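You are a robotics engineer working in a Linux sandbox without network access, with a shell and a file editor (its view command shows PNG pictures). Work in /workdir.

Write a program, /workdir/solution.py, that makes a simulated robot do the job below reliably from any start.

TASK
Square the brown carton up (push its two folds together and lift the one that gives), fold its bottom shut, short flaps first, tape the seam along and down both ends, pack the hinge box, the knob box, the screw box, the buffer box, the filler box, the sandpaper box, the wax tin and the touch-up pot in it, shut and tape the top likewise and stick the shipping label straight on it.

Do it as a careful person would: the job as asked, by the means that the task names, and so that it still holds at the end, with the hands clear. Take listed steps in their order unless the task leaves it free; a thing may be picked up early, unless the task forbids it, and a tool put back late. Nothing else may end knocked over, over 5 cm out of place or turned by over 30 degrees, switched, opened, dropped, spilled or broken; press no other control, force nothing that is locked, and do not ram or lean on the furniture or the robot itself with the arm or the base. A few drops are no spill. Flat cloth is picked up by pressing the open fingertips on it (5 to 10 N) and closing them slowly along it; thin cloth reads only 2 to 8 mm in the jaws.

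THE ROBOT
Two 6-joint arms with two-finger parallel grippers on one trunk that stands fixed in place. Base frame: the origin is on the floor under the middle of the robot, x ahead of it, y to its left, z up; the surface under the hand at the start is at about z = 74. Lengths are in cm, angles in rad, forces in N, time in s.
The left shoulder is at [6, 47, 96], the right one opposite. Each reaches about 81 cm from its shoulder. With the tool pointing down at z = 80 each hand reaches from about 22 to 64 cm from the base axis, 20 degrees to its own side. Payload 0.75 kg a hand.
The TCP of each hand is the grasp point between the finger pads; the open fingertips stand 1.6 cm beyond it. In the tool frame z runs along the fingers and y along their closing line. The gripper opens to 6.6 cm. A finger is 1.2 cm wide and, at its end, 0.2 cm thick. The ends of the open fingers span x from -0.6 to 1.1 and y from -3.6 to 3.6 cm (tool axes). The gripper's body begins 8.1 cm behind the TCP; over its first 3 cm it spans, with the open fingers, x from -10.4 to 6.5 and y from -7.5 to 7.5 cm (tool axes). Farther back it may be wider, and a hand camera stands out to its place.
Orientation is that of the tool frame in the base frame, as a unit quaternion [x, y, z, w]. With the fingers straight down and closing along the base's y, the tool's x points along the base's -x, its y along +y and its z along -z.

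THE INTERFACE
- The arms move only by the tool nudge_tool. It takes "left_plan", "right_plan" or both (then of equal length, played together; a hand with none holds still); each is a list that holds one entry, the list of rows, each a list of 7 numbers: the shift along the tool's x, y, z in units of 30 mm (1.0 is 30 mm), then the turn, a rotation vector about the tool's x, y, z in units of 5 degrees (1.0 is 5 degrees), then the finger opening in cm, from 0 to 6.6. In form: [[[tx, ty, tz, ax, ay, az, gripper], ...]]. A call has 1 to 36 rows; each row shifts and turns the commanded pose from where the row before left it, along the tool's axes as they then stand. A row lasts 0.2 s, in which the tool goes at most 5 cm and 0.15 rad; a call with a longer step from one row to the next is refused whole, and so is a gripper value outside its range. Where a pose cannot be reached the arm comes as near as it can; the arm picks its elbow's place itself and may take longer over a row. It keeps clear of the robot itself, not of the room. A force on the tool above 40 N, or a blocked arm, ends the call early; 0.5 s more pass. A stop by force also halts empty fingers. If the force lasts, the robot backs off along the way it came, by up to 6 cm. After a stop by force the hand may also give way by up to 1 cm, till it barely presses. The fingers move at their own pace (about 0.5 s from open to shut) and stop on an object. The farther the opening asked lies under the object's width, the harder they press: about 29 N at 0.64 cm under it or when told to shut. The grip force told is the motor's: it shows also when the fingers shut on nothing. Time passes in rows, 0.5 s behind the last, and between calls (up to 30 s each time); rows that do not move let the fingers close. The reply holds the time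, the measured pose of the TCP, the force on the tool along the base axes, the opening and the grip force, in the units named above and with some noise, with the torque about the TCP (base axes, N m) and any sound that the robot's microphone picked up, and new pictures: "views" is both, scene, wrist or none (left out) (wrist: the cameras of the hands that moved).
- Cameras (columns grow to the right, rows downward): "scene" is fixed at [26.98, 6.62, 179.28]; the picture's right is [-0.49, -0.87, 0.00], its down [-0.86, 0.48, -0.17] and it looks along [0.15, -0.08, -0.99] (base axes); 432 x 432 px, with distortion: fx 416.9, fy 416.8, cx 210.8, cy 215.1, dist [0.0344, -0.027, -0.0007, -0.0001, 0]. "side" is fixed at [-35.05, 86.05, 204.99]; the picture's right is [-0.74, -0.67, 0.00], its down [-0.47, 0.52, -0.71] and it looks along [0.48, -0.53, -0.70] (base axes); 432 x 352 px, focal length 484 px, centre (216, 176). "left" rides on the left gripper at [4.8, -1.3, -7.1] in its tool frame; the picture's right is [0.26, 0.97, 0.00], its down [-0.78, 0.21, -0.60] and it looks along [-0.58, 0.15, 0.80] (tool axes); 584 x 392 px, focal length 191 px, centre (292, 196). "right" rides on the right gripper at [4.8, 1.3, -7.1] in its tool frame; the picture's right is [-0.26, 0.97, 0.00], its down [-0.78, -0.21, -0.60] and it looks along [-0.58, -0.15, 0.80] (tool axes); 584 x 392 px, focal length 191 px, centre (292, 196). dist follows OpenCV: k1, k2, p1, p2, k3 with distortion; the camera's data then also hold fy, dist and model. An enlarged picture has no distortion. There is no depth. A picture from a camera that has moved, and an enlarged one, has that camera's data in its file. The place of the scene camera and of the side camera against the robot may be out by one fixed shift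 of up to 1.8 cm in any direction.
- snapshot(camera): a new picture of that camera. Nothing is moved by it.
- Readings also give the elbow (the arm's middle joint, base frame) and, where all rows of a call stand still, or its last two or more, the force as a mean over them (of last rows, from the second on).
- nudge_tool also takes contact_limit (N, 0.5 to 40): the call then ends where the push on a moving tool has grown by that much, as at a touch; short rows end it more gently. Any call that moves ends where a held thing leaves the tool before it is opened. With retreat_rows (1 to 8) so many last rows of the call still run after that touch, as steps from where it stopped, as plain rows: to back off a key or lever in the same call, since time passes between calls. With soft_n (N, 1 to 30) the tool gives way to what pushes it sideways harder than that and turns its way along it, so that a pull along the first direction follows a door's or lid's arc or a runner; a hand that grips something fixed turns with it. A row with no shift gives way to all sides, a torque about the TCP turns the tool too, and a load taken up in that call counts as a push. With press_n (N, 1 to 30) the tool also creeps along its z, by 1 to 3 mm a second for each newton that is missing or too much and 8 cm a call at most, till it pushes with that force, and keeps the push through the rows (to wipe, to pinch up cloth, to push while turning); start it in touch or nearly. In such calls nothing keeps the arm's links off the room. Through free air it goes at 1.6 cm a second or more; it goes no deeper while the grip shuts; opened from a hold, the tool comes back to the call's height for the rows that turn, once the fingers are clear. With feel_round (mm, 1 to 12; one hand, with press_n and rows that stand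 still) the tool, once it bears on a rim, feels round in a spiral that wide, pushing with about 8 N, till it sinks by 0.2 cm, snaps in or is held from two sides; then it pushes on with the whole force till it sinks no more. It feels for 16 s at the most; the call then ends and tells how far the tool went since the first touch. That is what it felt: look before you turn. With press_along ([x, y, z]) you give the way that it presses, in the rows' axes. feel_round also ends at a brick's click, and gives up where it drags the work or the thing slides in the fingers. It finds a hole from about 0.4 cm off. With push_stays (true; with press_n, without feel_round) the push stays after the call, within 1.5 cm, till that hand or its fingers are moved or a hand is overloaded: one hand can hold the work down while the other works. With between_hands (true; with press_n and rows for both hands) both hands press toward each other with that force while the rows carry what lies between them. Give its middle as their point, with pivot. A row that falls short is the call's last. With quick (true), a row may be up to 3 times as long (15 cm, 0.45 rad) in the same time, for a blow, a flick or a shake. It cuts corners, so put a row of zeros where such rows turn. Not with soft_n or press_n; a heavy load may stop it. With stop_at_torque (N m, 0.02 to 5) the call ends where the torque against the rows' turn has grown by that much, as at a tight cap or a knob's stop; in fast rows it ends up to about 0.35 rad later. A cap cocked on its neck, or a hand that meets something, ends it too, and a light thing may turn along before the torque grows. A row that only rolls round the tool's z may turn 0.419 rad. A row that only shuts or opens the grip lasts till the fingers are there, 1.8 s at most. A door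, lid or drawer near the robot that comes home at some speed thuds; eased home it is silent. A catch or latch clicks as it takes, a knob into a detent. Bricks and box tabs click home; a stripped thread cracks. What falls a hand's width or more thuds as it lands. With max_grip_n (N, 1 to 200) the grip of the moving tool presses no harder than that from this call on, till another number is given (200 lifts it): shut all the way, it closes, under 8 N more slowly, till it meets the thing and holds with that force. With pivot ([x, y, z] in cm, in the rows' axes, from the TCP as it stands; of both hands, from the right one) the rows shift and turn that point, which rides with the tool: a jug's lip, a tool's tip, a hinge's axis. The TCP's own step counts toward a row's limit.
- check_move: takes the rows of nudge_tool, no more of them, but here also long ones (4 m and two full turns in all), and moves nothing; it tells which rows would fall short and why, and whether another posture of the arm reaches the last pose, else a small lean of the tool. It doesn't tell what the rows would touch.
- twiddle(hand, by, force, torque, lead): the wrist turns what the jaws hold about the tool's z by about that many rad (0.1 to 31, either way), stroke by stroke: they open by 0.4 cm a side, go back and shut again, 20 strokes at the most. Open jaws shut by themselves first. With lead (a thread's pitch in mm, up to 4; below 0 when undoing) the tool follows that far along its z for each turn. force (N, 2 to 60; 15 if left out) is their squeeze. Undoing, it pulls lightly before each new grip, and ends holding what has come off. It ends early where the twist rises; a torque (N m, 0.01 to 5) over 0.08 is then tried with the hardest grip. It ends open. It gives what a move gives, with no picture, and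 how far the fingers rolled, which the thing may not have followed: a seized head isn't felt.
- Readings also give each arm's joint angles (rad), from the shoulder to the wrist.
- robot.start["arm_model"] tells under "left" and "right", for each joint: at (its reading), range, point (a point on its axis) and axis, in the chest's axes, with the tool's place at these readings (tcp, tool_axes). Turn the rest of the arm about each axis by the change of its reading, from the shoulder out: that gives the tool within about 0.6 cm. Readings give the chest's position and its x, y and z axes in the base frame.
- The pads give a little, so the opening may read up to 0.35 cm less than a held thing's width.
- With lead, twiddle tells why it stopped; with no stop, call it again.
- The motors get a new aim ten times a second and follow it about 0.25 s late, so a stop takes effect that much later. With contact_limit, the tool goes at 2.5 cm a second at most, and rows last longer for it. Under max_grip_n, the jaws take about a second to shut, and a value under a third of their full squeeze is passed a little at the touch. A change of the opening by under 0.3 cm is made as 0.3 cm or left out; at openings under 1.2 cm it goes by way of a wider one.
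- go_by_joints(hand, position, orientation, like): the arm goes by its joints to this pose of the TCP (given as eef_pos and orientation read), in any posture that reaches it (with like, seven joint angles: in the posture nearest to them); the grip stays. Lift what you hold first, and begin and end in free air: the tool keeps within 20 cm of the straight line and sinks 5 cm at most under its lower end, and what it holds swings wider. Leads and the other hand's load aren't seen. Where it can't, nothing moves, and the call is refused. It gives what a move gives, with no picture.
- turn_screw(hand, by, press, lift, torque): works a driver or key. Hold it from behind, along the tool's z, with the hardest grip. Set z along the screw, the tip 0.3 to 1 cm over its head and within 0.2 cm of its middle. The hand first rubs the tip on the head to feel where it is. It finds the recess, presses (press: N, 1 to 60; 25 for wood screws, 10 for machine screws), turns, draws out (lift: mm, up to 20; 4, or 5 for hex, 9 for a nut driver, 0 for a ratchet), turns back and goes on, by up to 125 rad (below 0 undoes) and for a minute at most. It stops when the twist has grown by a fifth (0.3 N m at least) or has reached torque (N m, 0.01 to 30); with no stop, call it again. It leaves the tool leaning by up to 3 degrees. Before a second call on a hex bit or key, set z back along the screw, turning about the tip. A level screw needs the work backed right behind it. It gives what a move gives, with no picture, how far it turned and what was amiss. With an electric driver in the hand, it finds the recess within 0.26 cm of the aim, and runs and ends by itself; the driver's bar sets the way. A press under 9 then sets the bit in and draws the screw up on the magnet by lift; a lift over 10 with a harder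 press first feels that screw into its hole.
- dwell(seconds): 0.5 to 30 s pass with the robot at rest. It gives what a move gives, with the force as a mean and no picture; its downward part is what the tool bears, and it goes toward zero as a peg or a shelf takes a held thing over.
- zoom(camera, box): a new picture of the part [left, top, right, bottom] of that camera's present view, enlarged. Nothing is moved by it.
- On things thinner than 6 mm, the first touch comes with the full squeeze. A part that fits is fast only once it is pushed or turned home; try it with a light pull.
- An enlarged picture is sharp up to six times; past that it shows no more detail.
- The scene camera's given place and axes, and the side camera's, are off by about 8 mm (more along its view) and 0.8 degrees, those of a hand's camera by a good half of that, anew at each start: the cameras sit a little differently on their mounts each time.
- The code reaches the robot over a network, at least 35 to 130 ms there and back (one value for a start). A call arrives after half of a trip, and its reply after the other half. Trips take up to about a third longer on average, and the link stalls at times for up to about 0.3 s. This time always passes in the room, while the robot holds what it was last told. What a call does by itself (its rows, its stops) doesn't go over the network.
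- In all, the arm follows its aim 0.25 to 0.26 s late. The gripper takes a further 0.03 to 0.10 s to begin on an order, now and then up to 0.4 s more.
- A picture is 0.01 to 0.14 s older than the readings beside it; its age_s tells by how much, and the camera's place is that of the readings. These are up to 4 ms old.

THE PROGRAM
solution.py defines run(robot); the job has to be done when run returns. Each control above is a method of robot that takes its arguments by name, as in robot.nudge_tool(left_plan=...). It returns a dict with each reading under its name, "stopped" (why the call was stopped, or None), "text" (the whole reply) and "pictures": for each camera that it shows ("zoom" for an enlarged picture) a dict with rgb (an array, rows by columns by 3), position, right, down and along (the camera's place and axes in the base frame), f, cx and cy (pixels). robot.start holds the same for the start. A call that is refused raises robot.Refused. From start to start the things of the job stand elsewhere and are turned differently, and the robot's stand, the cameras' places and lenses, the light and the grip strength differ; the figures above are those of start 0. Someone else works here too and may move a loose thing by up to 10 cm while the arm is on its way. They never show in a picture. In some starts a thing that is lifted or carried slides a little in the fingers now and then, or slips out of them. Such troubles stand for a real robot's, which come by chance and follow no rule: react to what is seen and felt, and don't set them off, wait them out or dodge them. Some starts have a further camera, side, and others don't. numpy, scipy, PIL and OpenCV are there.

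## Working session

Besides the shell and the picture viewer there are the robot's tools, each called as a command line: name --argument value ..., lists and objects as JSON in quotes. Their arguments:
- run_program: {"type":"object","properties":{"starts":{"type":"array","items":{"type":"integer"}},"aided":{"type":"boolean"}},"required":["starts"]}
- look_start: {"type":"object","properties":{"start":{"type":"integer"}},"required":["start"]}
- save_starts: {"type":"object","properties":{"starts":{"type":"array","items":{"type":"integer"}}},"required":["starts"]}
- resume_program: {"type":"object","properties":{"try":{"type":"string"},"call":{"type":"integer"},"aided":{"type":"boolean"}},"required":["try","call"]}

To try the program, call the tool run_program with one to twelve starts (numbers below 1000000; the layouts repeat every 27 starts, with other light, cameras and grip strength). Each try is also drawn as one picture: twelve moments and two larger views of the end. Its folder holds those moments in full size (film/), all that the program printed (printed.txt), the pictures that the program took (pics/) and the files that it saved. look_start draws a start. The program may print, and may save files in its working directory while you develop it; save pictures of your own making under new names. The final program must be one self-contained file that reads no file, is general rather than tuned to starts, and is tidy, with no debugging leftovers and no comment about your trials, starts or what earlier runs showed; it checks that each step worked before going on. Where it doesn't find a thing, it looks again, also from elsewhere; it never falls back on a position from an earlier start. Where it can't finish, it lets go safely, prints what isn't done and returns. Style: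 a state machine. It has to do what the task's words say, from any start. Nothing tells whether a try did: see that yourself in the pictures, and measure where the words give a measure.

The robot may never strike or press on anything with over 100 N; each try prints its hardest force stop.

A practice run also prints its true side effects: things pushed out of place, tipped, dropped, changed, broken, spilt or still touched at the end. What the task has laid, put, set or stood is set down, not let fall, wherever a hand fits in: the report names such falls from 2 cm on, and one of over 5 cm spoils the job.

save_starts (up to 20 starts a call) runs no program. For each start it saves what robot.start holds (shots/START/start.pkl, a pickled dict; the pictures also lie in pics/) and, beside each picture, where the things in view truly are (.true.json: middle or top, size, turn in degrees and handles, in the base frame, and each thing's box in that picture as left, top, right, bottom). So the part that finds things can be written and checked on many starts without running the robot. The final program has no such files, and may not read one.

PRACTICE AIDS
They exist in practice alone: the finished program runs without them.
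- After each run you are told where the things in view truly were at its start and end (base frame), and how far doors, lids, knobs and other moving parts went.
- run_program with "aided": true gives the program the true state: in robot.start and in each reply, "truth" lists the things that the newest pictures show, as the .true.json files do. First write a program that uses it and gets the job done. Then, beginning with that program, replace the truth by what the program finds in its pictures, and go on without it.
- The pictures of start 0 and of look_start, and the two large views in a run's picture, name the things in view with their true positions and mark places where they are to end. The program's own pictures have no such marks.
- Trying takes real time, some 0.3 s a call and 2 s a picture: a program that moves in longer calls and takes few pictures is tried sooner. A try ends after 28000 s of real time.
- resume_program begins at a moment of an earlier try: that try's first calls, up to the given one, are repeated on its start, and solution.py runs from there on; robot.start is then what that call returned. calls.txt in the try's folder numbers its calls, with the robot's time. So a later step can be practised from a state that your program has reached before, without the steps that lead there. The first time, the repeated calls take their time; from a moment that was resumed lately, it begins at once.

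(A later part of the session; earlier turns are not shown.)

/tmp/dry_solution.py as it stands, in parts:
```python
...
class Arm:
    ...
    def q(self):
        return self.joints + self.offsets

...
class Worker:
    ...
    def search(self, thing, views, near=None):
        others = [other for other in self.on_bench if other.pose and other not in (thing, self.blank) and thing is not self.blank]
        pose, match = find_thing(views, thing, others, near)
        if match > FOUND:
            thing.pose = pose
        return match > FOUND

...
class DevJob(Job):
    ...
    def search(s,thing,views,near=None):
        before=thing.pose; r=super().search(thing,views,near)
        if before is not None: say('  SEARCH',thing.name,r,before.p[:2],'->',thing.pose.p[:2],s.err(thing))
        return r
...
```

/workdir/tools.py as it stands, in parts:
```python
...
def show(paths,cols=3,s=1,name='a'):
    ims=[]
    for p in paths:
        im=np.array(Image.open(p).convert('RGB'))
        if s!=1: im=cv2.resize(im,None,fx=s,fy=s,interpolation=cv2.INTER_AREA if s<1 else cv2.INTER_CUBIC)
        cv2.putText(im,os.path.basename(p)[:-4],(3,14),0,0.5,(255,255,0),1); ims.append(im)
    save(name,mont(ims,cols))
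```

```bash
cd /workdir && g(){ echo "-- $1 pass $2"; awk -v k=$2 '/^STATE tape/{n++} n==k && /TAPE [NSF]/{print prev, $0} /^[0-9]+ [0-9]+ /{prev=$0}' runs/098_start$1/log.txt | sed -E 's/^[0-9]+ [0-9]+ [a-z_0-9]+:[0-9]+ r \[[^]]*\]//; s/ trim.*seat/ seat/; s/ TAPE//; s/heard.*rip//; s/ m0.*est/ est/' | sed -n "$3" | cut -c1-170; }; g 331 1 '1,22p'; g 327 1 '5,20p;43,50p'; g 327 2 '17,26p'; g 350 1 '1,12p;37,45p'
```

```text
-- 331 pass 1
 e[0.6 -1.1 -0.7] F[15 -1 -3] g2.3 G16 T[-0.35 -0.29 0.11]   N 0 0.0 0.30 - 0 . 0.1,-13.8,-5.3,s-2 seat [-0.3 -0.35 -2.5 0.5 ] est [-1.96 -12.07 -3. ]
 e[0.6 -1.2 -0.6] F[15 0 -3] g2.3 G20 T[-0.39 -0.36 0.08]   N 0 0.0 0.30 - 0 . 1.1,-13.8,-5.5,s-2 seat [-0.04 -0.25 -2. 0.5 ] est [-0.61 -12.3 -3.44]
 e[0.6 -1.3 -0.5] F[14 0 -3] g2.3 G20 T[-0.34 -0.34 0.06]   N 0 0.0 0.30 - 0 . 1.2,-13.9,-5.5,s-2 seat [0.04 -0.27 -2.5 0.5 ] est [-0.7 -12.38 -3.32]
 e[0.5 -1.2 -0.6] F[14 -1 -3] g2.3 G21 T[-0.42 -0.39 0.03]   N 0 0.0 0.30 - 0 . 1.3,-13.9,-5.5,s-3 seat [0.19 -0.27 -3. 0.5 ] est [-0.75 -12.26 -3.4 ]
 e[0.6 -1.2 -0.6] F[14 -2 -4] g2.3 G21 T[-0.38 -0.36 0.05]   N 0 0.0 0.30 - 0 . 1.4,-13.9,-5.5,s-4 seat [0.19 -0.25 -4. 0. ] est [-0.94 -12.21 -3.19]
 e[0.6 -1.1 -0.5] F[15 0 -3] g2.3 G22 T[-0.41 -0.38 0.08]   N 0 0.0 0.30 - 0 . 2.2,-13.8,-5.5,s-4 seat [0.11 -0.25 -3.75 0. ] est [-0.28 -12.24 -3.04]
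 e[0.9 -1.5 -0.6] F[15 -2 -2] g2.2 G33 T[-0.6 -0.6 0.09]   N 0 0.0 0.30 - 0 . 2.0,-13.9,-5.4,s-4 seat [0.08 -0.25 -4.25 -2.5 ] est [-0.79 -12.26 -2.72]
 e[0.8 -1.5 -0.6] F[15 -1 -3] g2.2 G32 T[-0.54 -0.58 0.02]   N 0 0.0 0.40 - 0 . 2.0,-14.0,-5.7,s-4 seat [0. -0.25 -4.25 -2.5 ] est [-0.63 -12.04 -2.56]
 e[0.9 -1.6 -0.5] F[16 -1 -4] g2.2 G33 T[-0.58 -0.58 0.01]   N 0 0.9 0.40 - 0 . 3.1,-14.0,-5.7,s-5 seat [0.23 -0.25 -4.75 -1.5 ] est [0.21 -12.32 -2.95]
 e[0.7 -1.6 -0.6] F[15 -2 -4] g2.3 G34 T[-0.64 -0.58 0.03]   N 0 -0.9 0.40 - 0 . 1.6,-13.8,-5.7,s-4 seat [0.11 -0.27 -3.5 -1.75] est [-1.16 -12.19 -2.8 ]
 e[0.8 -1.4 -0.6] F[15 -1 -2] g2.2 G34 T[-0.51 -0.52 0.03]   N 1 0.0 0.00 - 0 . 2.3,-13.9,-4.4,s-6 seat [0.26 -0.17 -5.5 -3.75] est [-1.02 -12.37 -1.33]
 e[0.7 -1.5 -0.6] F[15 -2 -2] g2.2 G33 T[-0.48 -0.51 0. ]   N 2 0.0 0.00 - 0 . 2.6,-13.9,-3.3,s-7 seat [0.34 -0.07 -7.25 -2.75] est [-1.21 -12.6 -0.49]
 e[0.6 -1.4 -0.7] F[15 -3 -2] g2.2 G33 T[-0.61 -0.53 0.07]   N 3 0.0 0.00 - 0 . 3.0,-13.8,-2.4,s-5 seat [0.34 -0.12 -5. -2.75] est [-0.04 -12.42 0.39]
 e[0.8 -1.4 -0.6] F[16 -2 -3] g2.3 G33 T[-0.53 -0.58 0. ]   N 2 0.0 0.40 - 0 . 2.7,-13.9,-3.8,s-6 seat [0.37 -0.2 -6.25 -1.5 ] est [-0.71 -12.11 -0.73]
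 e[0.9 -1.5 -0.5] F[15 -1 -3] g2.3 G32 T[-0.54 -0.61 -0.01]   N 2 0.9 0.40 - 0 . 3.8,-13.9,-3.8,s-6 seat [0.3 -0.2 -6.25 -2.5 ] est [0.33 -12.12 -0.48]
 e[0.7 -1.5 -0.5] F[14 -2 -2] g2.3 G33 T[-0.62 -0.58 0.04]   N 2 -0.9 0.40 - 0 . 1.9,-14.0,-4.1,s-5 seat [0.41 -0.15 -5. -2. ] est [-1.12 -12.05 -0.78]
 e[0.6 -1.3 -0.4] F[11 1 0] g2.2 G32 T[-0.56 -0.37 -0.02]   S 0 0.0 0.00 - 0 . 2.6,-13.8,-1.4,s-2 seat [0.49 -0.05 -1.75 -3. ] est [0.63 -12.29 0.91]
 e[0.8 -1.3 -0.7] F[13 1 -2] g2.3 G33 T[-0.61 -0.53 -0.01]   S 1 0.0 0.00 - 0 . 1.9,-13.9,-3.6,s-4 seat [0.34 -0.25 -3.75 -1. ] est [-0.88 -11.42 -0.65]
 e[1.1 -1.6 -0.6] F[13 0 -1] g2.3 G33 T[-0.89 -0.78 -0.07]   S 2 0.0 0.00 - 0 . 2.2,-14.0,-5.0,s-4 seat [0.45 -0.25 -3.75 1. ] est [-0.48 -11.54 -2.35]
 e[1. -1.3 -0.8] F[4 -2 0] g2.3 G33 T[-0.75 -0.61 -0.03]   S 1 0.0 0.40 - 0 . 2.3,-13.9,-5.4,s-5 seat [0.3 -0.25 -4.75 0. ] est [-0.63 -11.2 -2.39]
 e[0.9 -1.2 -0.8] F[4 -2 0] g2.3 G33 T[-0.81 -0.64 -0.05]   S 1 0.9 0.40 - 0 . 3.5,-14.0,-5.4,s-5 seat [0.45 -0.2 -5.25 1. ] est [0.28 -11.55 -2.78]
 e[0.8 -1.4 -0.6] F[9 -2 -2] g2.3 G33 T[-0.73 -0.59 -0.09]   S 1 -0.9 0.40 - 0 . 1.9,-14.0,-5.1,s-4 seat [0.56 -0.25 -4.25 1. ] est [-0.99 -11.5 -2.62]
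-- 327 pass 1
 e[0.7 -1. -0.9] F[12 0 -3] g2.3 G21 T[-0.42 -0.38 0.09]   N 0 0.0 0.30 - 0 . 0.8,-13.8,-4.6,s-1 seat [-0.07 -0.18 -0.75 1.25] est [-0.56 -12.76 -3.41]
 e[0.7 -1.1 -0.9] F[12 -1 -2] g2.3 G21 T[-0.38 -0.36 0.06]   N 0 0.0 0.30 - 0 . 0.7,-13.9,-4.6,s-1 seat [0.08 -0.18 -1.25 1.25] est [-0.73 -12.78 -3.45]
 e[0.7 -1. -0.8] F[13 -1 -2] g2.3 G21 T[-0.33 -0.39 0.09]   N 0 0.0 0.30 - 0 . 1.0,-14.0,-4.7,s-1 seat [0.26 -0.12 -1.25 1.25] est [-0.49 -12.77 -3.46]
 e[0.7 -1. -0.9] F[12 0 -3] g2.3 G21 T[-0.39 -0.39 0.06]   N 0 0.0 0.40 - 0 . 0.8,-13.9,-4.8,s-2 seat [0.3 -0.1 -1.75 1.25] est [-0.7 -12.65 -3.43]
 e[0.6 -1. -1. ] F[13 0 -2] g2.3 G21 T[-0.37 -0.37 0.12]   N 0 0.9 0.40 - 0 . 2.1,-13.9,-5.0,s-2 seat [0.34 -0.2 -2.25 1.75] est [0.16 -12.63 -3.5 ]
 e[0.6 -1. -0.9] F[13 -1 -3] g2.3 G21 T[-0.35 -0.36 0.1 ]   N 0 -0.9 0.40 - 0 . 0.5,-13.7,-5.1,s-1 seat [0.49 -0.18 -1.25 1.5 ] est [-1.14 -12.51 -3.46]
 e[0.5 -0.8 -1. ] F[12 1 -2] g2.3 G21 T[-0.22 -0.24 0.03]   N 1 0.0 0.00 - 0 . 1.3,-13.7,-3.7,s-2 seat [0.64 -0.12 -1.75 1. ] est [-0.68 -12.8 -2.33]
 e[0.5 -0.9 -1.1] F[13 0 -2] g2.3 G21 T[-0.33 -0.37 0.09]   N 2 0.0 0.00 - 0 . 1.3,-13.9,-2.7,s-2 seat [0.82 -0.12 -2. 1. ] est [-0.62 -12.98 -1.58]
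 e[0.6 -1. -1.1] F[13 0 -2] g2.2 G22 T[-0.27 -0.32 0.15]   N 3 0.0 0.00 - 0 . 1.5,-13.8,-1.4,s-1 seat [0.9 -0.15 -0.75 0.5 ] est [-0.21 -12.94 -0.4 ]
 e[0.7 -1.1 -0.9] F[13 1 0] g2.3 G21 T[-0.4 -0.32 0.09]   N 2 0.0 0.40 - 0 . 1.2,-13.8,-2.6,s-1 seat [0.6 -0.2 -1.25 0.5 ] est [-0.68 -12.49 -0.88]
 e[0.7 -1. -1. ] F[14 0 -2] g2.3 G21 T[-0.37 -0.33 0.05]   N 2 0.9 0.40 - 0 . 2.9,-13.9,-3.2,s-1 seat [0.53 -0.2 -0.75 0.5 ] est [0.59 -12.37 -1.07]
 e[0.7 -1.1 -0.9] F[13 -1 -1] g2.3 G21 T[-0.4 -0.45 0.01]    N 2 -0.9 0.40 RIP 1 . 1.3,-13.8,-3.3,s-0 seat [0.38 -0.25 -0.25 -0.75] est [-1.29 -12.08 -0.74]
 e[0.7 -1.1 -0.9] F[13 0 -1] g2.3 G21 T[-0.47 -0.52 0.04]   N 3 -0.9 0.40 - 1 . 1.2,-14.0,-2.7,s1 seat [0.38 -0.25 0.75 -0.75] est [-1.11 -12.09 0.08]
 e[0.8 -1.1 -0.9] F[13 0 -2] g2.3 G21 T[-0.38 -0.41 0.04]   N 3.4 -0.9 0.40 - 1 . 1.1,-14.0,-2.5,s1 seat [0.45 -0.25 0.75 -0.75] est [-1.4 -12.12 0.33]
 e[0.8 -1.1 -1. ] F[13 -1 -1] g2.3 G22 T[-0.44 -0.41 0.06]   N 3.4 0.0 0.40 - 1 . 1.9,-13.8,-2.6,s-0 seat [0.56 -0.25 -0.25 -0.75] est [-0.87 -12.14 0.21]
 e[0.8 -1.1 -0.8] F[12 -2 -1] g2.3 G21 T[-0.46 -0.44 0.04]   N 3.4 -1.8 0.40 - 1 . 0.4,-13.8,-2.5,s-0 seat [0.45 -0.3 -0.25 -1.75] est [-2.4 -11.83 0.82]
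 e[-0.2 0.1 0.1] F[1 8 5] g2.2 G20 T[-0.15 0.34 -0.05]   S 22 -0.5 0.00 - 11 . . seat [0.94 -0.1 -1.25 -6.5 ] est [-0.43 12.41 2.86]
 e[-0.3 0.1 0.3] F[1 8 4] g2.2 G20 T[-0.19 0.31 -0.08]    S 23 -0.5 0.00 RIP 12 . -0.9,11.0,1.4,s-1 seat [1.01 -0.02 -1.25 -6.25] est [-0.29 13.2 2.83]
 e[-0.8 0.4 -0.7] F[-7 14 -6] g2.4 G21 T[0.58 0.43 -0.04]   F 0 -0.2 0.00 - 12 . -2.1,13.7,-3.8,s-2 seat [1.54 -0.22 -2.25 -13.75] est [1.05 15.38 -3.27]
 e[-0.4 0.4 -0.8] F[-6 14 -5] g2.4 G21 T[0.44 0.52 -0.12]   F 1 -0.2 0.00 - 12 . -2.7,13.8,-4.4,s-5 seat [1.24 -0.27 -5.25 -13.25] est [0.23 15.6 -4.08]
 e[-0.8 0.4 -0.6] F[-6 14 -5] g2.4 G22 T[0.5 0.57 -0.08]   F 2 -0.2 0.00 - 12 . -1.9,13.7,-5.6,s-2 seat [1.84 -0.37 -2.25 -12.25] est [1.9 14.69 -4.8 ]
 e[-0.6 0.4 -0.4] F[-6 12 -5] g2.6 G21 T[0.61 0.6 -0.11]   F 1 -0.2 0.40 - 12 . -4.2,14.2,-5.7,s-5 seat [1.27 -0.5 -5.25 -14.25] est [0.39 14.54 -4.14]
 e[-0.6 0.4 -0.4] F[-6 12 -6] g2.6 G21 T[0.54 0.63 -0.21]   F 3 -0.2 0.00 - 12 . -3.6,14.0,-7.5,s-5 seat [1.24 -0.47 -4.75 -15. ] est [1.17 14.74 -6.02]
-- 327 pass 2
 e[0.3 -1. 0.2] F[8 -1 0] g2.3 G21 T[-0.49 -0.28 0.04]   S 0 0.0 0.00 - 0 . 2.4,-14.0,-1.0,s-0 seat [0.49 -0.27 -0.5 -1.75] est [-0.47 -12.22 1.25]
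 e[0.8 -1. -0.8] F[13 0 -1] g2.3 G21 T[-0.72 -0.48 -0.02]   S 1 0.0 0.00 - 0 . 2.3,-14.0,-3.6,s2 seat [0.11 -0.35 2. -1.5 ] est [0.29 -11.43 -0.66]
 e[0.9 -1.1 -0.6] F[12 0 0] g2.4 G21 T[-0.83 -0.64 0.07]    S 2 0.0 0.00 RIP 1 . . seat [-0.04 -0.15 2.75 1. ] est [0.15 -11.44 -1.69]
 e[0.8 -1. -0.5] F[11 0 -1] g2.7 G21 T[-0.87 -0.68 0.14]   S 3 0.0 0.00 - 1 . . seat [-0.41 -0.05 3.25 4. ] est [0.05 -10.88 -1.96]
 e[1.1 -1.4 -0.6] F[14 -1 -2] g2.8 G20 T[-1.07 -0.97 0.25]   S 4 0.0 0.00 - 1 . -0.1,-13.6,-5.6,s1 seat [-0.37 -0.05 1.25 4.25] est [-0.96 -10.36 -2.43]
 e[1.3 -1.6 -0.4] F[13 -3 1] g3.0 G21 T[-1.15 -0.81 0.12]   S 5 0.0 0.00 - 1 . 0.4,-13.8,-5.6,s1 seat [-0.15 0.13 0.75 6.25] est [-0.48 -10.34 -2.75]
 e[0.9 -1.2 -0.2] F[4 -5 0] g3.0 G21 T[-0.85 -0.84 0.19]   S 4 0.0 0.40 - 1 . 0.5,-13.7,-5.5,s2 seat [-0.07 0.2 1.5 8. ] est [0. -11.03 -2.93]
 e[0.9 -1.2 -0.7] F[5 -4 0] g3.0 G21 T[-0.95 -0.78 0.22]   S 4 0.9 0.40 - 1 . 1.0,-13.7,-5.8,s2 seat [-0.04 0.2 1.75 8. ] est [0.66 -11.02 -3.27]
 e[0.9 -1.2 -0.5] F[11 -1 0] g3.0 G21 T[-0.93 -0.7 0.23]   S 4 -0.9 0.40 - 1 . -1.1,-13.7,-5.6,s2 seat [0.04 0.2 1.75 8. ] est [-1.14 -10.94 -3.14]
-- 350 pass 1
 e[0.1 -1.1 -0.8] F[11 1 -4] g2.4 G16 T[-0.2 -0.59 -0.06]   N 0 0.0 0.30 - 0 . -0.5,-13.8,-4.6,s1 seat [-0.56 -0.33 0.75 3.5 ] est [-2.08 -12.73 -3.29]
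 e[0.3 -1.1 -0.8] F[12 0 -3] g2.3 G17 T[-0.31 -0.51 -0.04]   N 0 0.0 0.30 - 0 . 0.9,-13.9,-5.1,s1 seat [-0.34 -0.3 1.25 3.5 ] est [-0.7 -12.95 -3.87]
 e[0.5 -0.9 -0.8] F[14 0 -3] g2.3 G20 T[-0.33 -0.34 0.09]   N 0 0.0 0.30 - 0 . 1.3,-14.0,-5.1,s0 seat [-0.22 -0.25 0.25 2.5 ] est [-0.75 -12.84 -3.67]
 e[0.4 -0.8 -0.6] F[14 1 -2] g2.3 G20 T[-0.28 -0.34 0.12]    N 0 0.0 0.30 RIP 1 . 1.3,-14.0,-5.1,s-0 seat [-0.11 -0.33 -0.25 2.5 ] est [-0.66 -12.55 -3.46]
 e[0.6 -1. -1. ] F[14 -1 -2] g2.2 G29 T[-0.41 -0.38 0.11]   N 1 0.0 0.00 - 1 . 1.3,-14.0,-4.2,s-1 seat [0.04 -0.17 -1. 0. ] est [-0.91 -12.9 -2.54]
 e[0.6 -1. -1.1] F[15 -1 -2] g2.2 G29 T[-0.36 -0.55 -0.01]   N 2 0.0 0.00 - 1 . 1.7,-14.0,-3.1,s-2 seat [0.15 -0.17 -1.75 0. ] est [-0.84 -12.92 -1.51]
 e[0.5 -1.1 -1.1] F[14 0 -1] g2.2 G29 T[-0.42 -0.45 0.05]   N 3 0.0 0.00 - 1 . 1.8,-14.0,-1.9,s-0 seat [0.23 -0.17 -0.5 0. ] est [-0.4 -12.84 -0.36]
 e[0.6 -1.2 -0.9] F[14 0 -2] g2.3 G30 T[-0.42 -0.54 0.05]   N 2 0.0 0.40 - 1 . 1.6,-13.9,-3.0,s-1 seat [0.19 -0.2 -1. 1.25] est [-0.73 -12.68 -1.21]
 e[0.8 -1.3 -0.8] F[15 -1 -1] g2.3 G30 T[-0.46 -0.49 0.05]   N 2 0.9 0.40 - 1 . 2.8,-14.1,-3.1,s-2 seat [0.3 -0.2 -2. 1.25] est [-0.04 -12.85 -1.28]
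 e[0.6 -1.1 -1. ] F[14 0 -2] g2.3 G31 T[-0.46 -0.49 0.02]   N 2 -0.9 0.40 - 1 . 1.8,-13.8,-3.4,s-2 seat [0.3 -0.23 -1.5 1.25] est [-1.4 -12.5 -1.38]
 e[-0. -0.6 1.7] F[10 0 11] g2.2 G27 T[-0.17 0.14 0.11]   S 0 0.0 0.00 - 1 . 3.6,-12.9,1.4,s0 seat [0.49 -0.12 0. -2.25] est [0.82 -11.74 2.95]
 e[-0.3 -0.3 1.1] F[9 2 8] g2.2 G28 T[0.14 0.66 0.09]   S 1 0.0 0.00 - 1 . 2.5,-9.9,1.4,s-2 seat [0.41 -0.07 -1.5 -4. ] est [-0.42 -9.02 3.18]
 e[-0.3 -0.1 0.5] F[2 8 4] g2.2 G27 T[-0.17 0.34 -0.08]   S 22 -0.9 0.40 - 11 . . seat [0.52 -0.05 -2.25 -5.25] est [-1.18 11.79 2.3 ]
 e[-0.4 -0. 0.6] F[2 9 4] g2.2 G28 T[-0.17 0.29 -0.08]    S 23 -0.9 0.40 RIP 12 . -0.1,10.5,1.4,s-2 seat [0.56 -0.05 -1.75 -5.25] est [-0.73 12.81 2.24]
 e[-2.3 0.5 0.9] F[-11 16 2] g2.2 G29 T[0.32 0.53 -0.23]   F 0 -0.5 0.00 - 12 . 0.4,13.0,0.6,s-1 seat [1.09 0.07 -1. -5.25] est [0.6 14.2 0.09]
 e[-1.3 0.5 -0.1] F[-7 16 -3] g2.3 G32 T[0.5 0.65 -0.19]    F 1 -0.5 0.00 RIP 13 . -0.7,13.4,-2.7,s-4 seat [0.94 -0. -3.75 -8.5 ] est [-0.7 14.84 -3.23]
```

```bash
cd /workdir && cat > t_a.py <<'E'
import re,glob,numpy as np,pickle
np.set_printoptions(precision=1,suppress=True,linewidth=200)
rows=[]
for d in sorted(glob.glob('runs/09[358]_start*')):
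    n=0; prev=''
    for l in open(d+'/log.txt'):
        if l.startswith('STATE tape'): n+=1; i=0
        if re.match(r'\d+ \d+ ',l): prev=l
        m=re.match(r'\s*TAPE (\w) (\S+) (\S+) (\S+) (\S+) (\d+) (\S+) (\S+) trim \[(.*?)\] seat \[(.*?)\] m(\S+) est \[(.*?)\]',l)
        if m:
            i+=1
            if m[8]=='.': continue
            t=np.array(m[8].split(',')[:3],float); v=lambda s:np.array(s.split(),float)
            T=re.search(r'T\[(.*?)\]',prev); z=re.search(r' r \[(.*?)\] e\[(.*?)\]',prev)
            rows.append(dict(d=d[5:],n=n,i=i,k=m[1],cm=float(m[2]),rip=m[5]=='RIP',len=int(m[6]),true=t,trim=v(m[9]),seat=v(m[10]),m=float(m[11]),est=v(m[12]),T=v(T[1]),tip=v(z[1]),e=v(z[2]),G=int(re.search(r' G(\d+)',prev)[1])))
pickle.dump(rows,open('/tmp/tape_rows.pkl','wb'))
last=None
for r in rows:
    if r['i']==1 and r['n']<=3:
        S=[q for q in rows if q['d']==r['d'] and q['n']==r['n']]
        f=lambda k,c:next((str(q['true']-q['est']) for q in S if q['k']==k and q['cm']==c),'-')
        print(r['d'][:3],r['d'][9:],r['n'],'B' if r['tip'][2]>100 else 'T','G',r['G'],r['true']-r['est'],'S0',f('S',0),'S12',f('S',12),'S23',f('S',23),'F1',f('F',1))
E
python3 t_a.py | sed -E 's/\[ +/[/g; s/ +/ /g'
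```

```text
093 135 1 B G 33 [0.8 -0.6 -0.3] S0 [0.3 -0.1 0.1] S12 [-0.1 -0.2 0.1] S23 [0. -0.7 0. ] F1 [-0.4 -0.2 0.3]
093 135 2 T G 33 [0.8 -0.1 -0.3] S0 [0.4 0.3 0.2] S12 [0.3 0.4 0.2] S23 [-0.1 -0. 0.2] F1 [-0.8 0.9 0.1]
093 139 1 B G 21 [1.3 -1. -0.6] S0 [0.2 -0.2 0.2] S12 [-0. -0.6 0.2] S23 [-0.7 -0.7 0.3] F1 [-1.1 0.4 -0.2]
093 141 1 B G 31 [0.5 -1.8 0.1] S0 [0.7 -1.8 0.2] S12 [-0.1 -1.7 0.6] S23 [0.2 -1.9 0.4] F1 [-0.8 -1. 0.1]
093 141 2 B G 33 [0.3 -1.4 -0.1] S0 [-0. -0.8 0.4] S12 [-0.2 -1. 0.3] S23 [-0.2 -1.4 0.2] F1 [-0.6 -0.7 0.1]
093 141 3 T G 33 [0.6 -1.1 0.1] S0 [0.1 -0.5 0.5] S12 [-0.2 -0.5 0.5] S23 [0. -0.9 0.2] F1 [-0.6 -0.1 -0. ]
093 142 1 B G 23 [1. -0.9 -0.5] S0 [0.2 -0.7 -0.3] S12 [0.3 -0.3 0.3] S23 [0.1 -0.4 0.1] F1 [0.2 0.4 0.2]
093 142 2 B G 23 [1.2 -0.7 -0.6] S0 [1.3 -0.6 -0.6] S12 [1.1 -0.3 -0. ] S23 [0.5 -0.2 0.2] F1 [-0.1 0.4 0.3]
093 142 3 B G 23 [0.7 -0.8 -0.6] S0 [0.3 -0.3 -0. ] S12 [0.1 -0.4 0.1] S23 [0.2 -0.4 0. ] F1 [-0.2 0. 0.2]
093 144 1 B G 30 [0.3 -0. 0.2] S0 [-0. 0. 0.2] S12 [-0.3 -0. 0.3] S23 [-0.6 -0.2 0.1] F1 [-0.6 0.1 0.2]
093 144 2 T G 30 [0.6 -0.1 -0.4] S0 [0.2 0.2 0.1] S12 [-0.4 0.2 0.2] S23 [0. 0.1 0.2] F1 [-0.5 0.4 0. ]
093 145 1 B G 32 [1.5 -1.3 -1.1] S0 [0.8 -1.2 -0.7] S12 [0.2 -0.7 -0.3] S23 [0.1 -1.6 -0.2] F1 [-0.6 -0.7 0.2]
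093 145 2 T G 32 [1. -0.4 -0.2] S0 [0.3 0.1 0.3] S12 [0.1 0.2 0.3] S23 [-0.1 -0.2 0.2] F1 [-0.7 0.5 0. ]
093 145 3 T G 32 [0.2 -0.3 -0.5] S0 [-0.2 0.2 -0.1] S12 [0.1 0.2 0. ] S23 [0. -0.1 0. ] F1 [-0.2 0. 0.3]
093 148 1 B G 24 [1. -1.2 -1. ] S0 [0.8 -1.2 -0.7] S12 [-0.1 -1. -0.9] S23 [0.1 -1.5 -0.2] F1 [-0.4 -1.2 0.2]
093 148 2 B G 24 [1.4 -1.4 -2.6] S0 [1.9 -2.3 -3.3] S12 [-7.9 -10.7 -1.6] S23 - F1 -
093 148 3 B G 24 [-2. -1.4 1.1] S0 - S12 - S23 - F1 -
093 150 1 B G 24 [0.8 -0.7 -0.6] S0 [0.3 -0.4 -0.2] S12 [0.2 -0.9 -0.1] S23 [0.2 -0.8 0.1] F1 [0.1 -0.3 0.3]
093 153 1 B G 25 [1.2 0.3 -0.3] S0 [1. 0.5 0. ] S12 [0.4 0.3 -0.2] S23 [0.2 0.1 0. ] F1 [-0.4 0.9 -0.1]
093 153 2 T G 25 [1. -0.2 -0.4] S0 [0.2 0.6 0.1] S12 [0.3 0.8 0.4] S23 [-0.4 0.8 0.2] F1 [-0.6 1. -0.1]
093 153 3 T G 25 [0.9 -0.3 -1.2] S0 [0.7 0.7 -0.3] S12 [0.4 0.9 0.3] S23 [-0.5 1. 0. ] F1 [-0.4 1.2 -0.2]
093 155 1 B G 34 [1.3 -1.1 -0.3] S0 [0.5 -0.8 -0.2] S12 [0. -0.7 0.1] S23 [-0.5 -0.3 0. ] F1 [-1. -0. -0.3]
093 155 2 T G 33 [0.5 -0.5 -0.5] S0 [0.1 -0.3 -0.1] S12 [-0.1 -0. 0. ] S23 [-0.2 0. -0.1] F1 [-0.6 0.2 -0.3]
093 158 1 B G 22 [0.5 -0.7 -0.5] S0 [0.4 -0.3 -0.2] S12 [0.1 -0.6 -0.2] S23 [0.2 -1.1 0.1] F1 [-0.4 -0.2 0.2]
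093 158 2 T G 22 [0.6 -0.5 -0.7] S0 [0.1 0. -0.4] S12 [0. -0.1 -0.1] S23 [0.1 -0.5 -0.1] F1 [-0.3 0.7 0. ]
093 161 1 B G 33 [0.9 -1.1 -0.6] S0 [0.7 -0.9 -0.3] S12 [-0.2 -0.9 -0.1] S23 [-0.4 -1.3 -0. ] F1 [-0.4 -0.6 0.1]
093 161 2 T G 33 [1.2 -0.6 -1.9] S0 [0.4 -0.2 -1.2] S12 [0. 0.1 -0.5] S23 [-0.1 -0.5 -0.2] F1 [-1.1 -0.1 0.2]
095 163 1 B G 31 [0.2 -1.4 0.1] S0 [0.2 -1.4 -0.2] S12 [-0.2 -1.3 0.2] S23 [-0.4 -1. 0.2] F1 [-0.3 -0.4 0.1]
095 163 2 T G 31 [0.1 -0.9 -0.8] S0 [0.1 -1.3 -1. ] S12 [0.3 -1.2 -0.9] S23 [-0.1 -1. 0. ] F1 [-0.8 -0.1 0. ]
095 164 1 B G 33 [0.8 -1.2 -1.1] S0 [0.2 -0.6 -0.4] S12 [0.1 -0.6 -0.3] S23 [0.2 -1.1 -0.4] F1 [-0.2 -0.8 0.2]
095 164 2 T G 33 [0.8 -0.6 -0.8] S0 [0.1 -0. -0.3] S12 [0.3 0. -0.4] S23 [0.2 -0.4 -0. ] F1 [-0.1 -0.1 0.3]
095 165 1 B G 22 [0.5 -0.8 -0.5] S0 [0.6 -1.1 -0.8] S12 [0.3 -1.2 -0.8] S23 [0.3 -2. -0.5] F1 [-0.7 -0.7 0.4]
095 165 2 T G 22 [0.8 -1. -1.2] S0 [1.7 -1.5 -1.9] S12 - S23 - F1 -
095 165 3 T G 22 [0.2 -0.8 -0.7] S0 [0.4 -0.9 -0.8] S12 [0.3 -0.6 -0. ] S23 [-0.2 -0.2 0.2] F1 [-0.2 0.4 0.1]
095 167 1 B G 33 [0.9 -0.7 -0.3] S0 [0.7 -0.4 0.2] S12 [0.1 -0.7 0. ] S23 [-0.2 -1.1 0.1] F1 [-1.8 0.3 -0.1]
095 167 2 T G 33 [0.6 -0.3 -0.3] S0 [0.2 -0.2 0. ] S12 [-0. -0.3 -0. ] S23 [-0.4 -0.4 0.1] F1 [-0.7 0.3 0. ]
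095 170 1 B G 33 [0.5 -0.8 -0.5] S0 [-0.1 0.1 0.2] S12 [-0.1 -0. 0. ] S23 [-0.1 -0.1 0.2] F1 [-0.8 0.5 0. ]
095 173 1 B G 33 [0.6 -0.6 0. ] S0 [0.8 -0.7 -0.4] S12 [0.2 -0.3 0.1] S23 [-0.3 -0.7 0.3] F1 [-0.4 -0.4 0.5]
095 173 2 T G 33 [0.5 -0.4 -0.2] S0 [0.1 0. 0.2] S12 [-0.3 -0.3 0.2] S23 [-0.6 0.1 0.5] F1 [-0.5 0.6 -0. ]
095 174 1 B G 32 [0.1 -0.9 -0.2] S0 [0.4 -0.9 -0.1] S12 [0. -0.6 0.2] S23 [-0.5 -0.5 0.3] F1 [-1. -0.4 0. ]
095 174 2 T G 33 [0.3 -0.3 -0.4] S0 [0. -0.3 -0.4] S12 [-0.3 -0.1 0. ] S23 [-0.6 -0.1 0.1] F1 [-1.2 0.4 -0.1]
095 176 1 B G 33 [0.1 -0.9 -0. ] S0 [0.3 -0.8 -0. ] S12 [-0.2 -0.6 0.3] S23 [-0.1 -1.2 -0.1] F1 [-0.3 -0.6 0.1]
095 177 1 B G 27 [-0.3 -1.9 -0.6] S0 [0.5 -2.4 -0.7] S12 [-0.1 -2.4 -0.5] S23 [0.2 -2.6 -0.1] F1 [-0.4 -0.7 0.2]
095 178 1 B G 33 [1.2 -0.8 -0.8] S0 [1. -0.9 -0.8] S12 [0.4 -0.7 -0.7] S23 [0. -0.8 -0.1] F1 [-1.2 -0.3 0.3]
095 178 2 T G 33 [0.2 -1. -1.2] S0 [0.1 -0.7 -0.9] S12 [-0.2 -0.2 -0.3] S23 [0. -1. -0.3] F1 [-0.5 -0.2 0.3]
095 179 1 B G 33 [0.2 0.3 -0.6] S0 [-0.1 -0.1 -1.3] S12 [-0.4 -0.5 -1.3] S23 [-0.9 -0.6 -0.9] F1 [-1.5 -0.5 -0.2]
095 179 2 T G 33 [0.7 -0.3 -0.6] S0 [0.5 -0.3 -0.2] S12 [0.2 -0.1 -0.1] S23 [-0.2 -0.2 -0.1] F1 [-0.8 0.2 0. ]
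095 188 1 B G 33 [1. -0.6 -0.9] S0 [0.7 -0.6 -0.9] S12 [-0.1 -0.5 -0.6] S23 [-0.1 -1.3 -0.4] F1 [-0.3 -0.6 0.4]
095 188 2 T G 33 [1.3 -0.6 -1.1] S0 [0.5 0.2 -0.2] S12 [0.2 0.1 -0.1] S23 [0. 0.1 0.1] F1 [-1.4 0.1 0.3]
098 327 1 B G 14 [0.6 -0.4 -0.3] S0 [1.9 -1. -3.1] S12 [1.1 -2. -2.9] S23 [-0.6 -2.2 -1.4] F1 [-2.9 -1.8 -0.3]
098 327 2 B G 14 [0.6 -0.6 -0.2] S0 [2.9 -1.8 -2.2] S12 - S23 - F1 -
098 327 3 B G 13 [-0.1 -0.2 -0.3] S0 [-0.4 0.1 -0. ] S12 [0.5 -0.1 0.1] S23 [0.3 0. 0.1] F1 -
098 330 1 B G 16 [0.4 -1. -0. ] S0 [0.4 -1.6 -1. ] S12 [0.4 -1.9 -0.9] S23 [-0.2 -2.1 -0.3] F1 [-1.4 -1.1 0.1]
098 330 2 T G 16 [0. -0.6 -0.2] S0 [-0. -0.1 0.2] S12 [-0.2 -0.4 -0. ] S23 [-0.3 -0.6 0.1] F1 [-0.4 0.2 0.1]
098 331 1 B G 16 [2.1 -1.7 -2.3] S0 [2. -1.5 -2.3] S12 - S23 - F1 -
098 331 2 B G 16 [1.6 -1.9 -2.1] S0 [2.3 -2.1 -3.1] S12 - S23 - F1 -
098 331 3 B G 16 [0.7 -1.4 -0.7] S0 [1. -1.7 -0.8] S12 [1.2 -18.3 0.9] S23 - F1 -
098 335 1 B G 17 [0.7 -0.7 -0.2] S0 [0.5 -0.8 -0.7] S12 [0.2 -1.2 -0.6] S23 [-0.2 -1.2 -0.2] F1 [-0.1 -1.1 0.6]
098 335 2 T G 17 [0.1 -0.3 0.1] S0 [-0.3 -0.2 -0.1] S12 [-0.1 -0.4 -0. ] S23 [-0.7 -0.1 0.2] F1 [-1.4 0.2 0. ]
098 338 1 B G 16 [0.9 -1.4 -1.3] S0 [0.2 -1.1 -0.3] S12 [-0.1 -1.1 -0.5] S23 [0.3 -1.5 -0.1] F1 [-0.3 -1.1 0.2]
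098 338 2 T G 16 [0.4 -0.8 -1.1] S0 [0.2 -0.5 -0.8] S12 [0.1 -0.5 -0.6] S23 [0.3 -0.9 -0.3] F1 [-0.6 0. 0.2]
098 339 1 B G 17 [0.8 -1.5 -0.6] S0 [-0.4 -0.9 -0. ] S12 [0.1 -0.9 0.2] S23 [-0.8 -0.7 0.3] F1 [-2. -0.3 -0.2]
098 339 2 T G 17 [0.8 -0.8 -0.6] S0 [-0.1 -0.4 -0.1] S12 [0.5 -0.5 0.1] S23 [-0.6 0. 0.4] F1 [-1.5 0.5 -0. ]
098 343 1 B G 16 [1.1 -1.1 -0.6] S0 [0.5 -0.7 -0.2] S12 [0.4 -0.4 -0.1] S23 [-0.2 -0.5 -0. ] F1 [-0.7 0.3 -0.2]
098 343 2 T G 16 [0.7 -0.2 -0.1] S0 [0.5 -0.2 -0.3] S12 [0.6 -0.2 -0.1] S23 [0.2 -0.1 0.1] F1 [-0.8 0.7 -0.2]
098 346 1 B G 15 [0.2 -0.8 0.1] S0 [0. -1. -0.2] S12 [0.3 -1.2 -0.2] S23 [-0.6 -0.4 0.2] F1 [-1.3 0. -0.1]
098 346 2 T G 15 [-0.2 -0.1 -0.1] S0 [-0.2 -0.2 -0.2] S12 [-0.1 0.1 0. ] S23 [0. 0.2 0.2] F1 [-0.6 0.4 0.2]
098 348 1 B G 17 [0.1 0.1 0. ] S0 [-0.1 0.1 0.1] S12 [-0. -0.2 -0.1] S23 [-0.5 -0.7 0. ] F1 [-0.9 -0.1 0.4]
098 348 2 T G 17 [1.6 -0.6 -0.7] S0 [0.9 -0.4 -0.6] S12 [-0.7 0.2 0.2] S23 [-1.1 0.2 0.4] F1 [-2.2 1. -0.1]
098 350 1 B G 16 [1.6 -1.1 -1.3] S0 [2.8 -1.2 -1.6] S12 [1.3 -1.2 -1.6] S23 [0.6 -2.3 -0.8] F1 [0. -1.4 0.5]
098 350 2 B G 16 [1.1 -0.7 -0.7] S0 [0.9 -0.6 -1. ] S12 [0.7 -0.8 -0.7] S23 [0.5 -1.5 -0.5] F1 [-0.3 -0.3 0.1]
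098 350 3 T G 17 [0.5 -0.2 -0.1] S0 [1.3 -0.3 -0.6] S12 [0.1 -0.2 -0.5] S23 [-0. -0.7 -0.1] F1 [-1.1 -0.5 0.4]
```

```bash
cd /workdir && grep -n "def fit_held_gun" -B1 -A26 src/c_vision.py; sed -n '/^class View/,/^def /p' src/c_vision.py | head -90; ls runs/098_start331/pics | wc -l; ls runs/098_start331/pics | sed -n '200,206p'; cat runs/098_start331/calls.txt | sed -n '236,246p' | cut -c1-150
```

```text
317-
318:def fit_held_gun(view, last):
319-    """How the gun sits in the fingers of the hand that took this view (see held_gun), and how well that matches."""
320-    tool = view.arm.pose
321-    view.pose = tool @ view.seat @ view.arm.mount
322-    whole, red = (Window(view, look_of(colours, hiding=()), tool @ held_gun() @ np.vstack(GUN_IN_VIEW), 1)
323-                  for colours in ([RED, ORANGE, CARD], [RED]))
324-
325-    def score(x):
326-        roll, hub, handle = (tool @ held_gun(*x) @ part for part in GUN_IN_VIEW)
327-        return (whole.score([roll, handle]) + red.score([hub, handle])) / red.weight - 300 * (x[0] ** 2 + x[1] ** 2)
328-
329-    seat = climb(score, last, (0.3, 0.2, 2, 2), 3)[1]
330-    own, _, _, area, _, _ = red.tally([tool @ held_gun(*seat) @ part for part in GUN_IN_VIEW[1:]])
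331-    return seat, own / max(area, 1)
332-
333-
334-def seeming_rise(views, thing):
335-    """By how much the thing seems to stand above the bench."""
336-    def model(x):
337-        return [(on_table(*x[:3]) + EZ * x[3]) @ shape for shape in thing.shapes]
338-
339-    return fit(views, thing.look, model, [(*thing.pose.p[:2], thing.yaw, 0)], (0.5, 0.5, 0, 0.5), most=10)[0][3]
340-
341-
342-# ---------------------------------------------------------------- things
343-
344-class Thing:
class View:
    """A hand camera's picture and the joint angles it was taken at."""

    def __init__(self, arm, picture):
        self.arm, self.rgb = arm, picture["rgb"]
        self.f, self.centre = picture["f"], vec(picture["cx"], picture["cy"])
        self.joints, self.way = inverse(arm.hand, arm.reported, arm.joints), arm.way.copy()
        self.seat = arm.reported.inv() @ Pose(picture["position"], axes(picture["along"], picture["right"]))
        self.develop()

    def place(self):
        arm = self.arm
        self.pose = forward(arm.hand, self.joints + arm.offsets + arm.play * self.way) @ self.seat @ arm.mount
        return self.pose

    def develop(self):
        """Sorts the pixels into the colours of PALETTE: hue from, hue to, saturation from, to, least brightness."""
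        rgb = cv2.GaussianBlur(np.float32(self.rgb * self.arm.gain), (0, 0), 0.5)
        hue, saturation, value = to_hsv(rgb)
        self.colours = np.where(value > 0.27, OTHER, UNSEEN).astype(np.uint8)
        for colour, (h0, h1, s0, s1, v0) in PALETTE.items():
            self.colours[((hue - h0) % 360 <= h1 - h0) & (saturation >= s0) & (saturation <= s1) & (value > v0)] = colour
        glossy_green = rgb[..., 1] - np.maximum(rgb[..., 0], rgb[..., 2]) > 22
        self.colours[glossy_green & np.isin(self.colours, (BENCH, GREY, WHITE))] = GREEN
        bench = np.uint8(self.colours == BENCH)
        self.colours[bench > cv2.dilate(cv2.erode(bench, np.ones((3, 3))), np.ones((3, 3)))] = OTHER
        self.place()

    def local(self, points):
        return (points - self.pose.p) @ self.pose.R

    def pixels(self, local):
        return self.centre - 0.5 + self.f * local[..., :2] / np.maximum(local[..., 2:], 1e-3)

    def colour_at(self, points, colours=None):
        colours = self.colours if colours is None else colours
        u, v = np.moveaxis(np.round(self.pixels(self.local(points))).astype(int), -1, 0)
        height, width = colours.shape
        inside = (u >= 0) & (u < width) & (v >= 0) & (v < height)
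        return np.where(inside, colours[v * inside, u * inside], UNSEEN)


def balance(arm, views):
496
290_right.png
294_right.json
294_right.png
298_right.json
298_right.png
302_right.json
302_right.png
236 530.5 s nudge_tool
237 534.3 s nudge_tool
238 535.8 s nudge_tool
239 536.6 s nudge_tool
240 538.2 s nudge_tool
241 540.3 s nudge_tool
242 540.4 s snapshot
243 541.6 s nudge_tool
244 543.2 s nudge_tool
245 544.8 s nudge_tool
246 544.9 s snapshot
```

```bash
cd /workdir && for s in 331 346 327; do echo $s; grep -B1 -E "TAPE (N 0|S 0 )" runs/098_start$s/log.txt | grep -E "^[0-9]" | cut -d' ' -f1 | head -12 | tr '\n' ' '; echo; done; ls runs/098_start346/pics | grep right.png | sed -n '20,36p' | tr '\n' ' '; cat tools.py | head -30
```

```text
331
241 245 249 253 257 261 265 268 270 272 288 351 
346
165 169 173 177 181 185 189 192 194 204 511 522 
327
128 132 136 140 144 148 152 155 157 159 184 286 
170_right.png 177_right.png 179_right.png 183_right.png 193_right.png 202_right.png 206_right.png 210_right.png 215_right.png 219_right.png 223_right.png 227_right.png 231_right.png 233_right.png 235_right.png 237_right.png 239_right.png import pickle, json, numpy as np, cv2
from PIL import Image
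def st(i): return pickle.load(open(f'shots/{i}/start.pkl','rb'))
def truth(i):
    import glob
    out={}
    for f in sorted(glob.glob(f'shots/{i}/pics/*.true.json')):
        for t in json.load(open(f))['things']: out.setdefault(t['name'],t)
    return out
def save(name,img,s=1):
    if s!=1: img=cv2.resize(img,None,fx=s,fy=s,interpolation=cv2.INTER_CUBIC)
    Image.fromarray(img).save('v/'+name+'.png')
def mont(ims,cols):
    h=max(i.shape[0] for i in ims); w=max(i.shape[1] for i in ims)
    rows=(len(ims)+cols-1)//cols
    M=np.zeros((h*rows,w*cols,3),np.uint8)
    for k,i in enumerate(ims): M[k//cols*h:k//cols*h+i.shape[0],k%cols*w:k%cols*w+i.shape[1]]=i
    return M
import glob, sys, os
def lastrun():
    return sorted(glob.glob('runs/*'))[-1]
def pic(path):
    d=json.load(open(path[:-4]+'.json')); d={k:(np.array(v) if isinstance(v,list) else v) for k,v in d.items()}
    d['rgb']=np.array(Image.open(path).convert('RGB')); return d
def pics(run,pat='*'): return sorted(glob.glob(f'{run}/pics/{pat}.png'))
def show(paths,cols=3,s=1,name='a'):
    ims=[]
    for p in paths:
        im=np.array(Image.open(p).convert('RGB'))
        if s!=1: im=cv2.resize(im,None,fx=s,fy=s,interpolation=cv2.INTER_AREA if s<1 else cv2.INTER_CUBIC)
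```

```bash
cd /workdir && cat runs/098_start346/pics/202_right.json; echo; ls runs/098_start331/pics | grep right.png | tr '\n' ' ' | cut -c1-900; echo; grep -c snapshot runs/098_start331/calls.txt; ls runs/098_start331/pics | grep -c png; sed -n 1,12p runs/098_start331/calls.txt
```

```text
{"position": [43.46, -23.28, 110.58], "right": [-0.5906, 0.7736, 0.2297], "down": [0.3669, 0.0039, 0.9302], "along": [0.7187, 0.6337, -0.2861], "f": 190.6, "cx": 292.0, "cy": 196.0, "age_s": 0.017}
000_right.png 001_right.png 002_right.png 003_right.png 005_right.png 006_right.png 007_right.png 009_right.png 010_right.png 012_right.png 014_right.png 015_right.png 017_right.png 018_right.png 019_right.png 021_right.png 022_right.png 024_right.png 026_right.png 027_right.png 028_right.png 030_right.png 031_right.png 033_right.png 034_right.png 042_right.png 048_right.png 091_right.png 094_right.png 111_right.png 113_right.png 136_right.png 139_right.png 165_right.png 167_right.png 186_right.png 188_right.png 206_right.png 208_right.png 225_right.png 228_right.png 245_right.png 247_right.png 260_right.png 262_right.png 264_right.png 273_right.png 281_right.png 286_right.png 290_right.png 294_right.png 298_right.png 302_right.png 306_right.png 309_right.png 312_right.png 314_right.png 316_right.png 318_right.png 320_right.png 322_right.png 324_right.png 326_right.png 330_right.png 334_

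196
248
1 1.6 s nudge_tool
2 4.5 s nudge_tool
3 6.7 s nudge_tool
4 9.2 s nudge_tool
5 11.3 s nudge_tool
6 14.6 s nudge_tool
7 17.1 s nudge_tool
8 20.1 s nudge_tool
9 27.0 s nudge_tool
10 29.9 s nudge_tool
11 32.1 s nudge_tool
12 34.4 s nudge_tool
```

```bash
cd /workdir && python3 -c "
from tools import *
R='runs/098_start%d/pics/%d_right.png'
show([R%(331,273),R%(331,281),R%(331,320),R%(346,193),R%(346,202),R%(346,219)],3,1,'a')"
```

```text
(no output)
```

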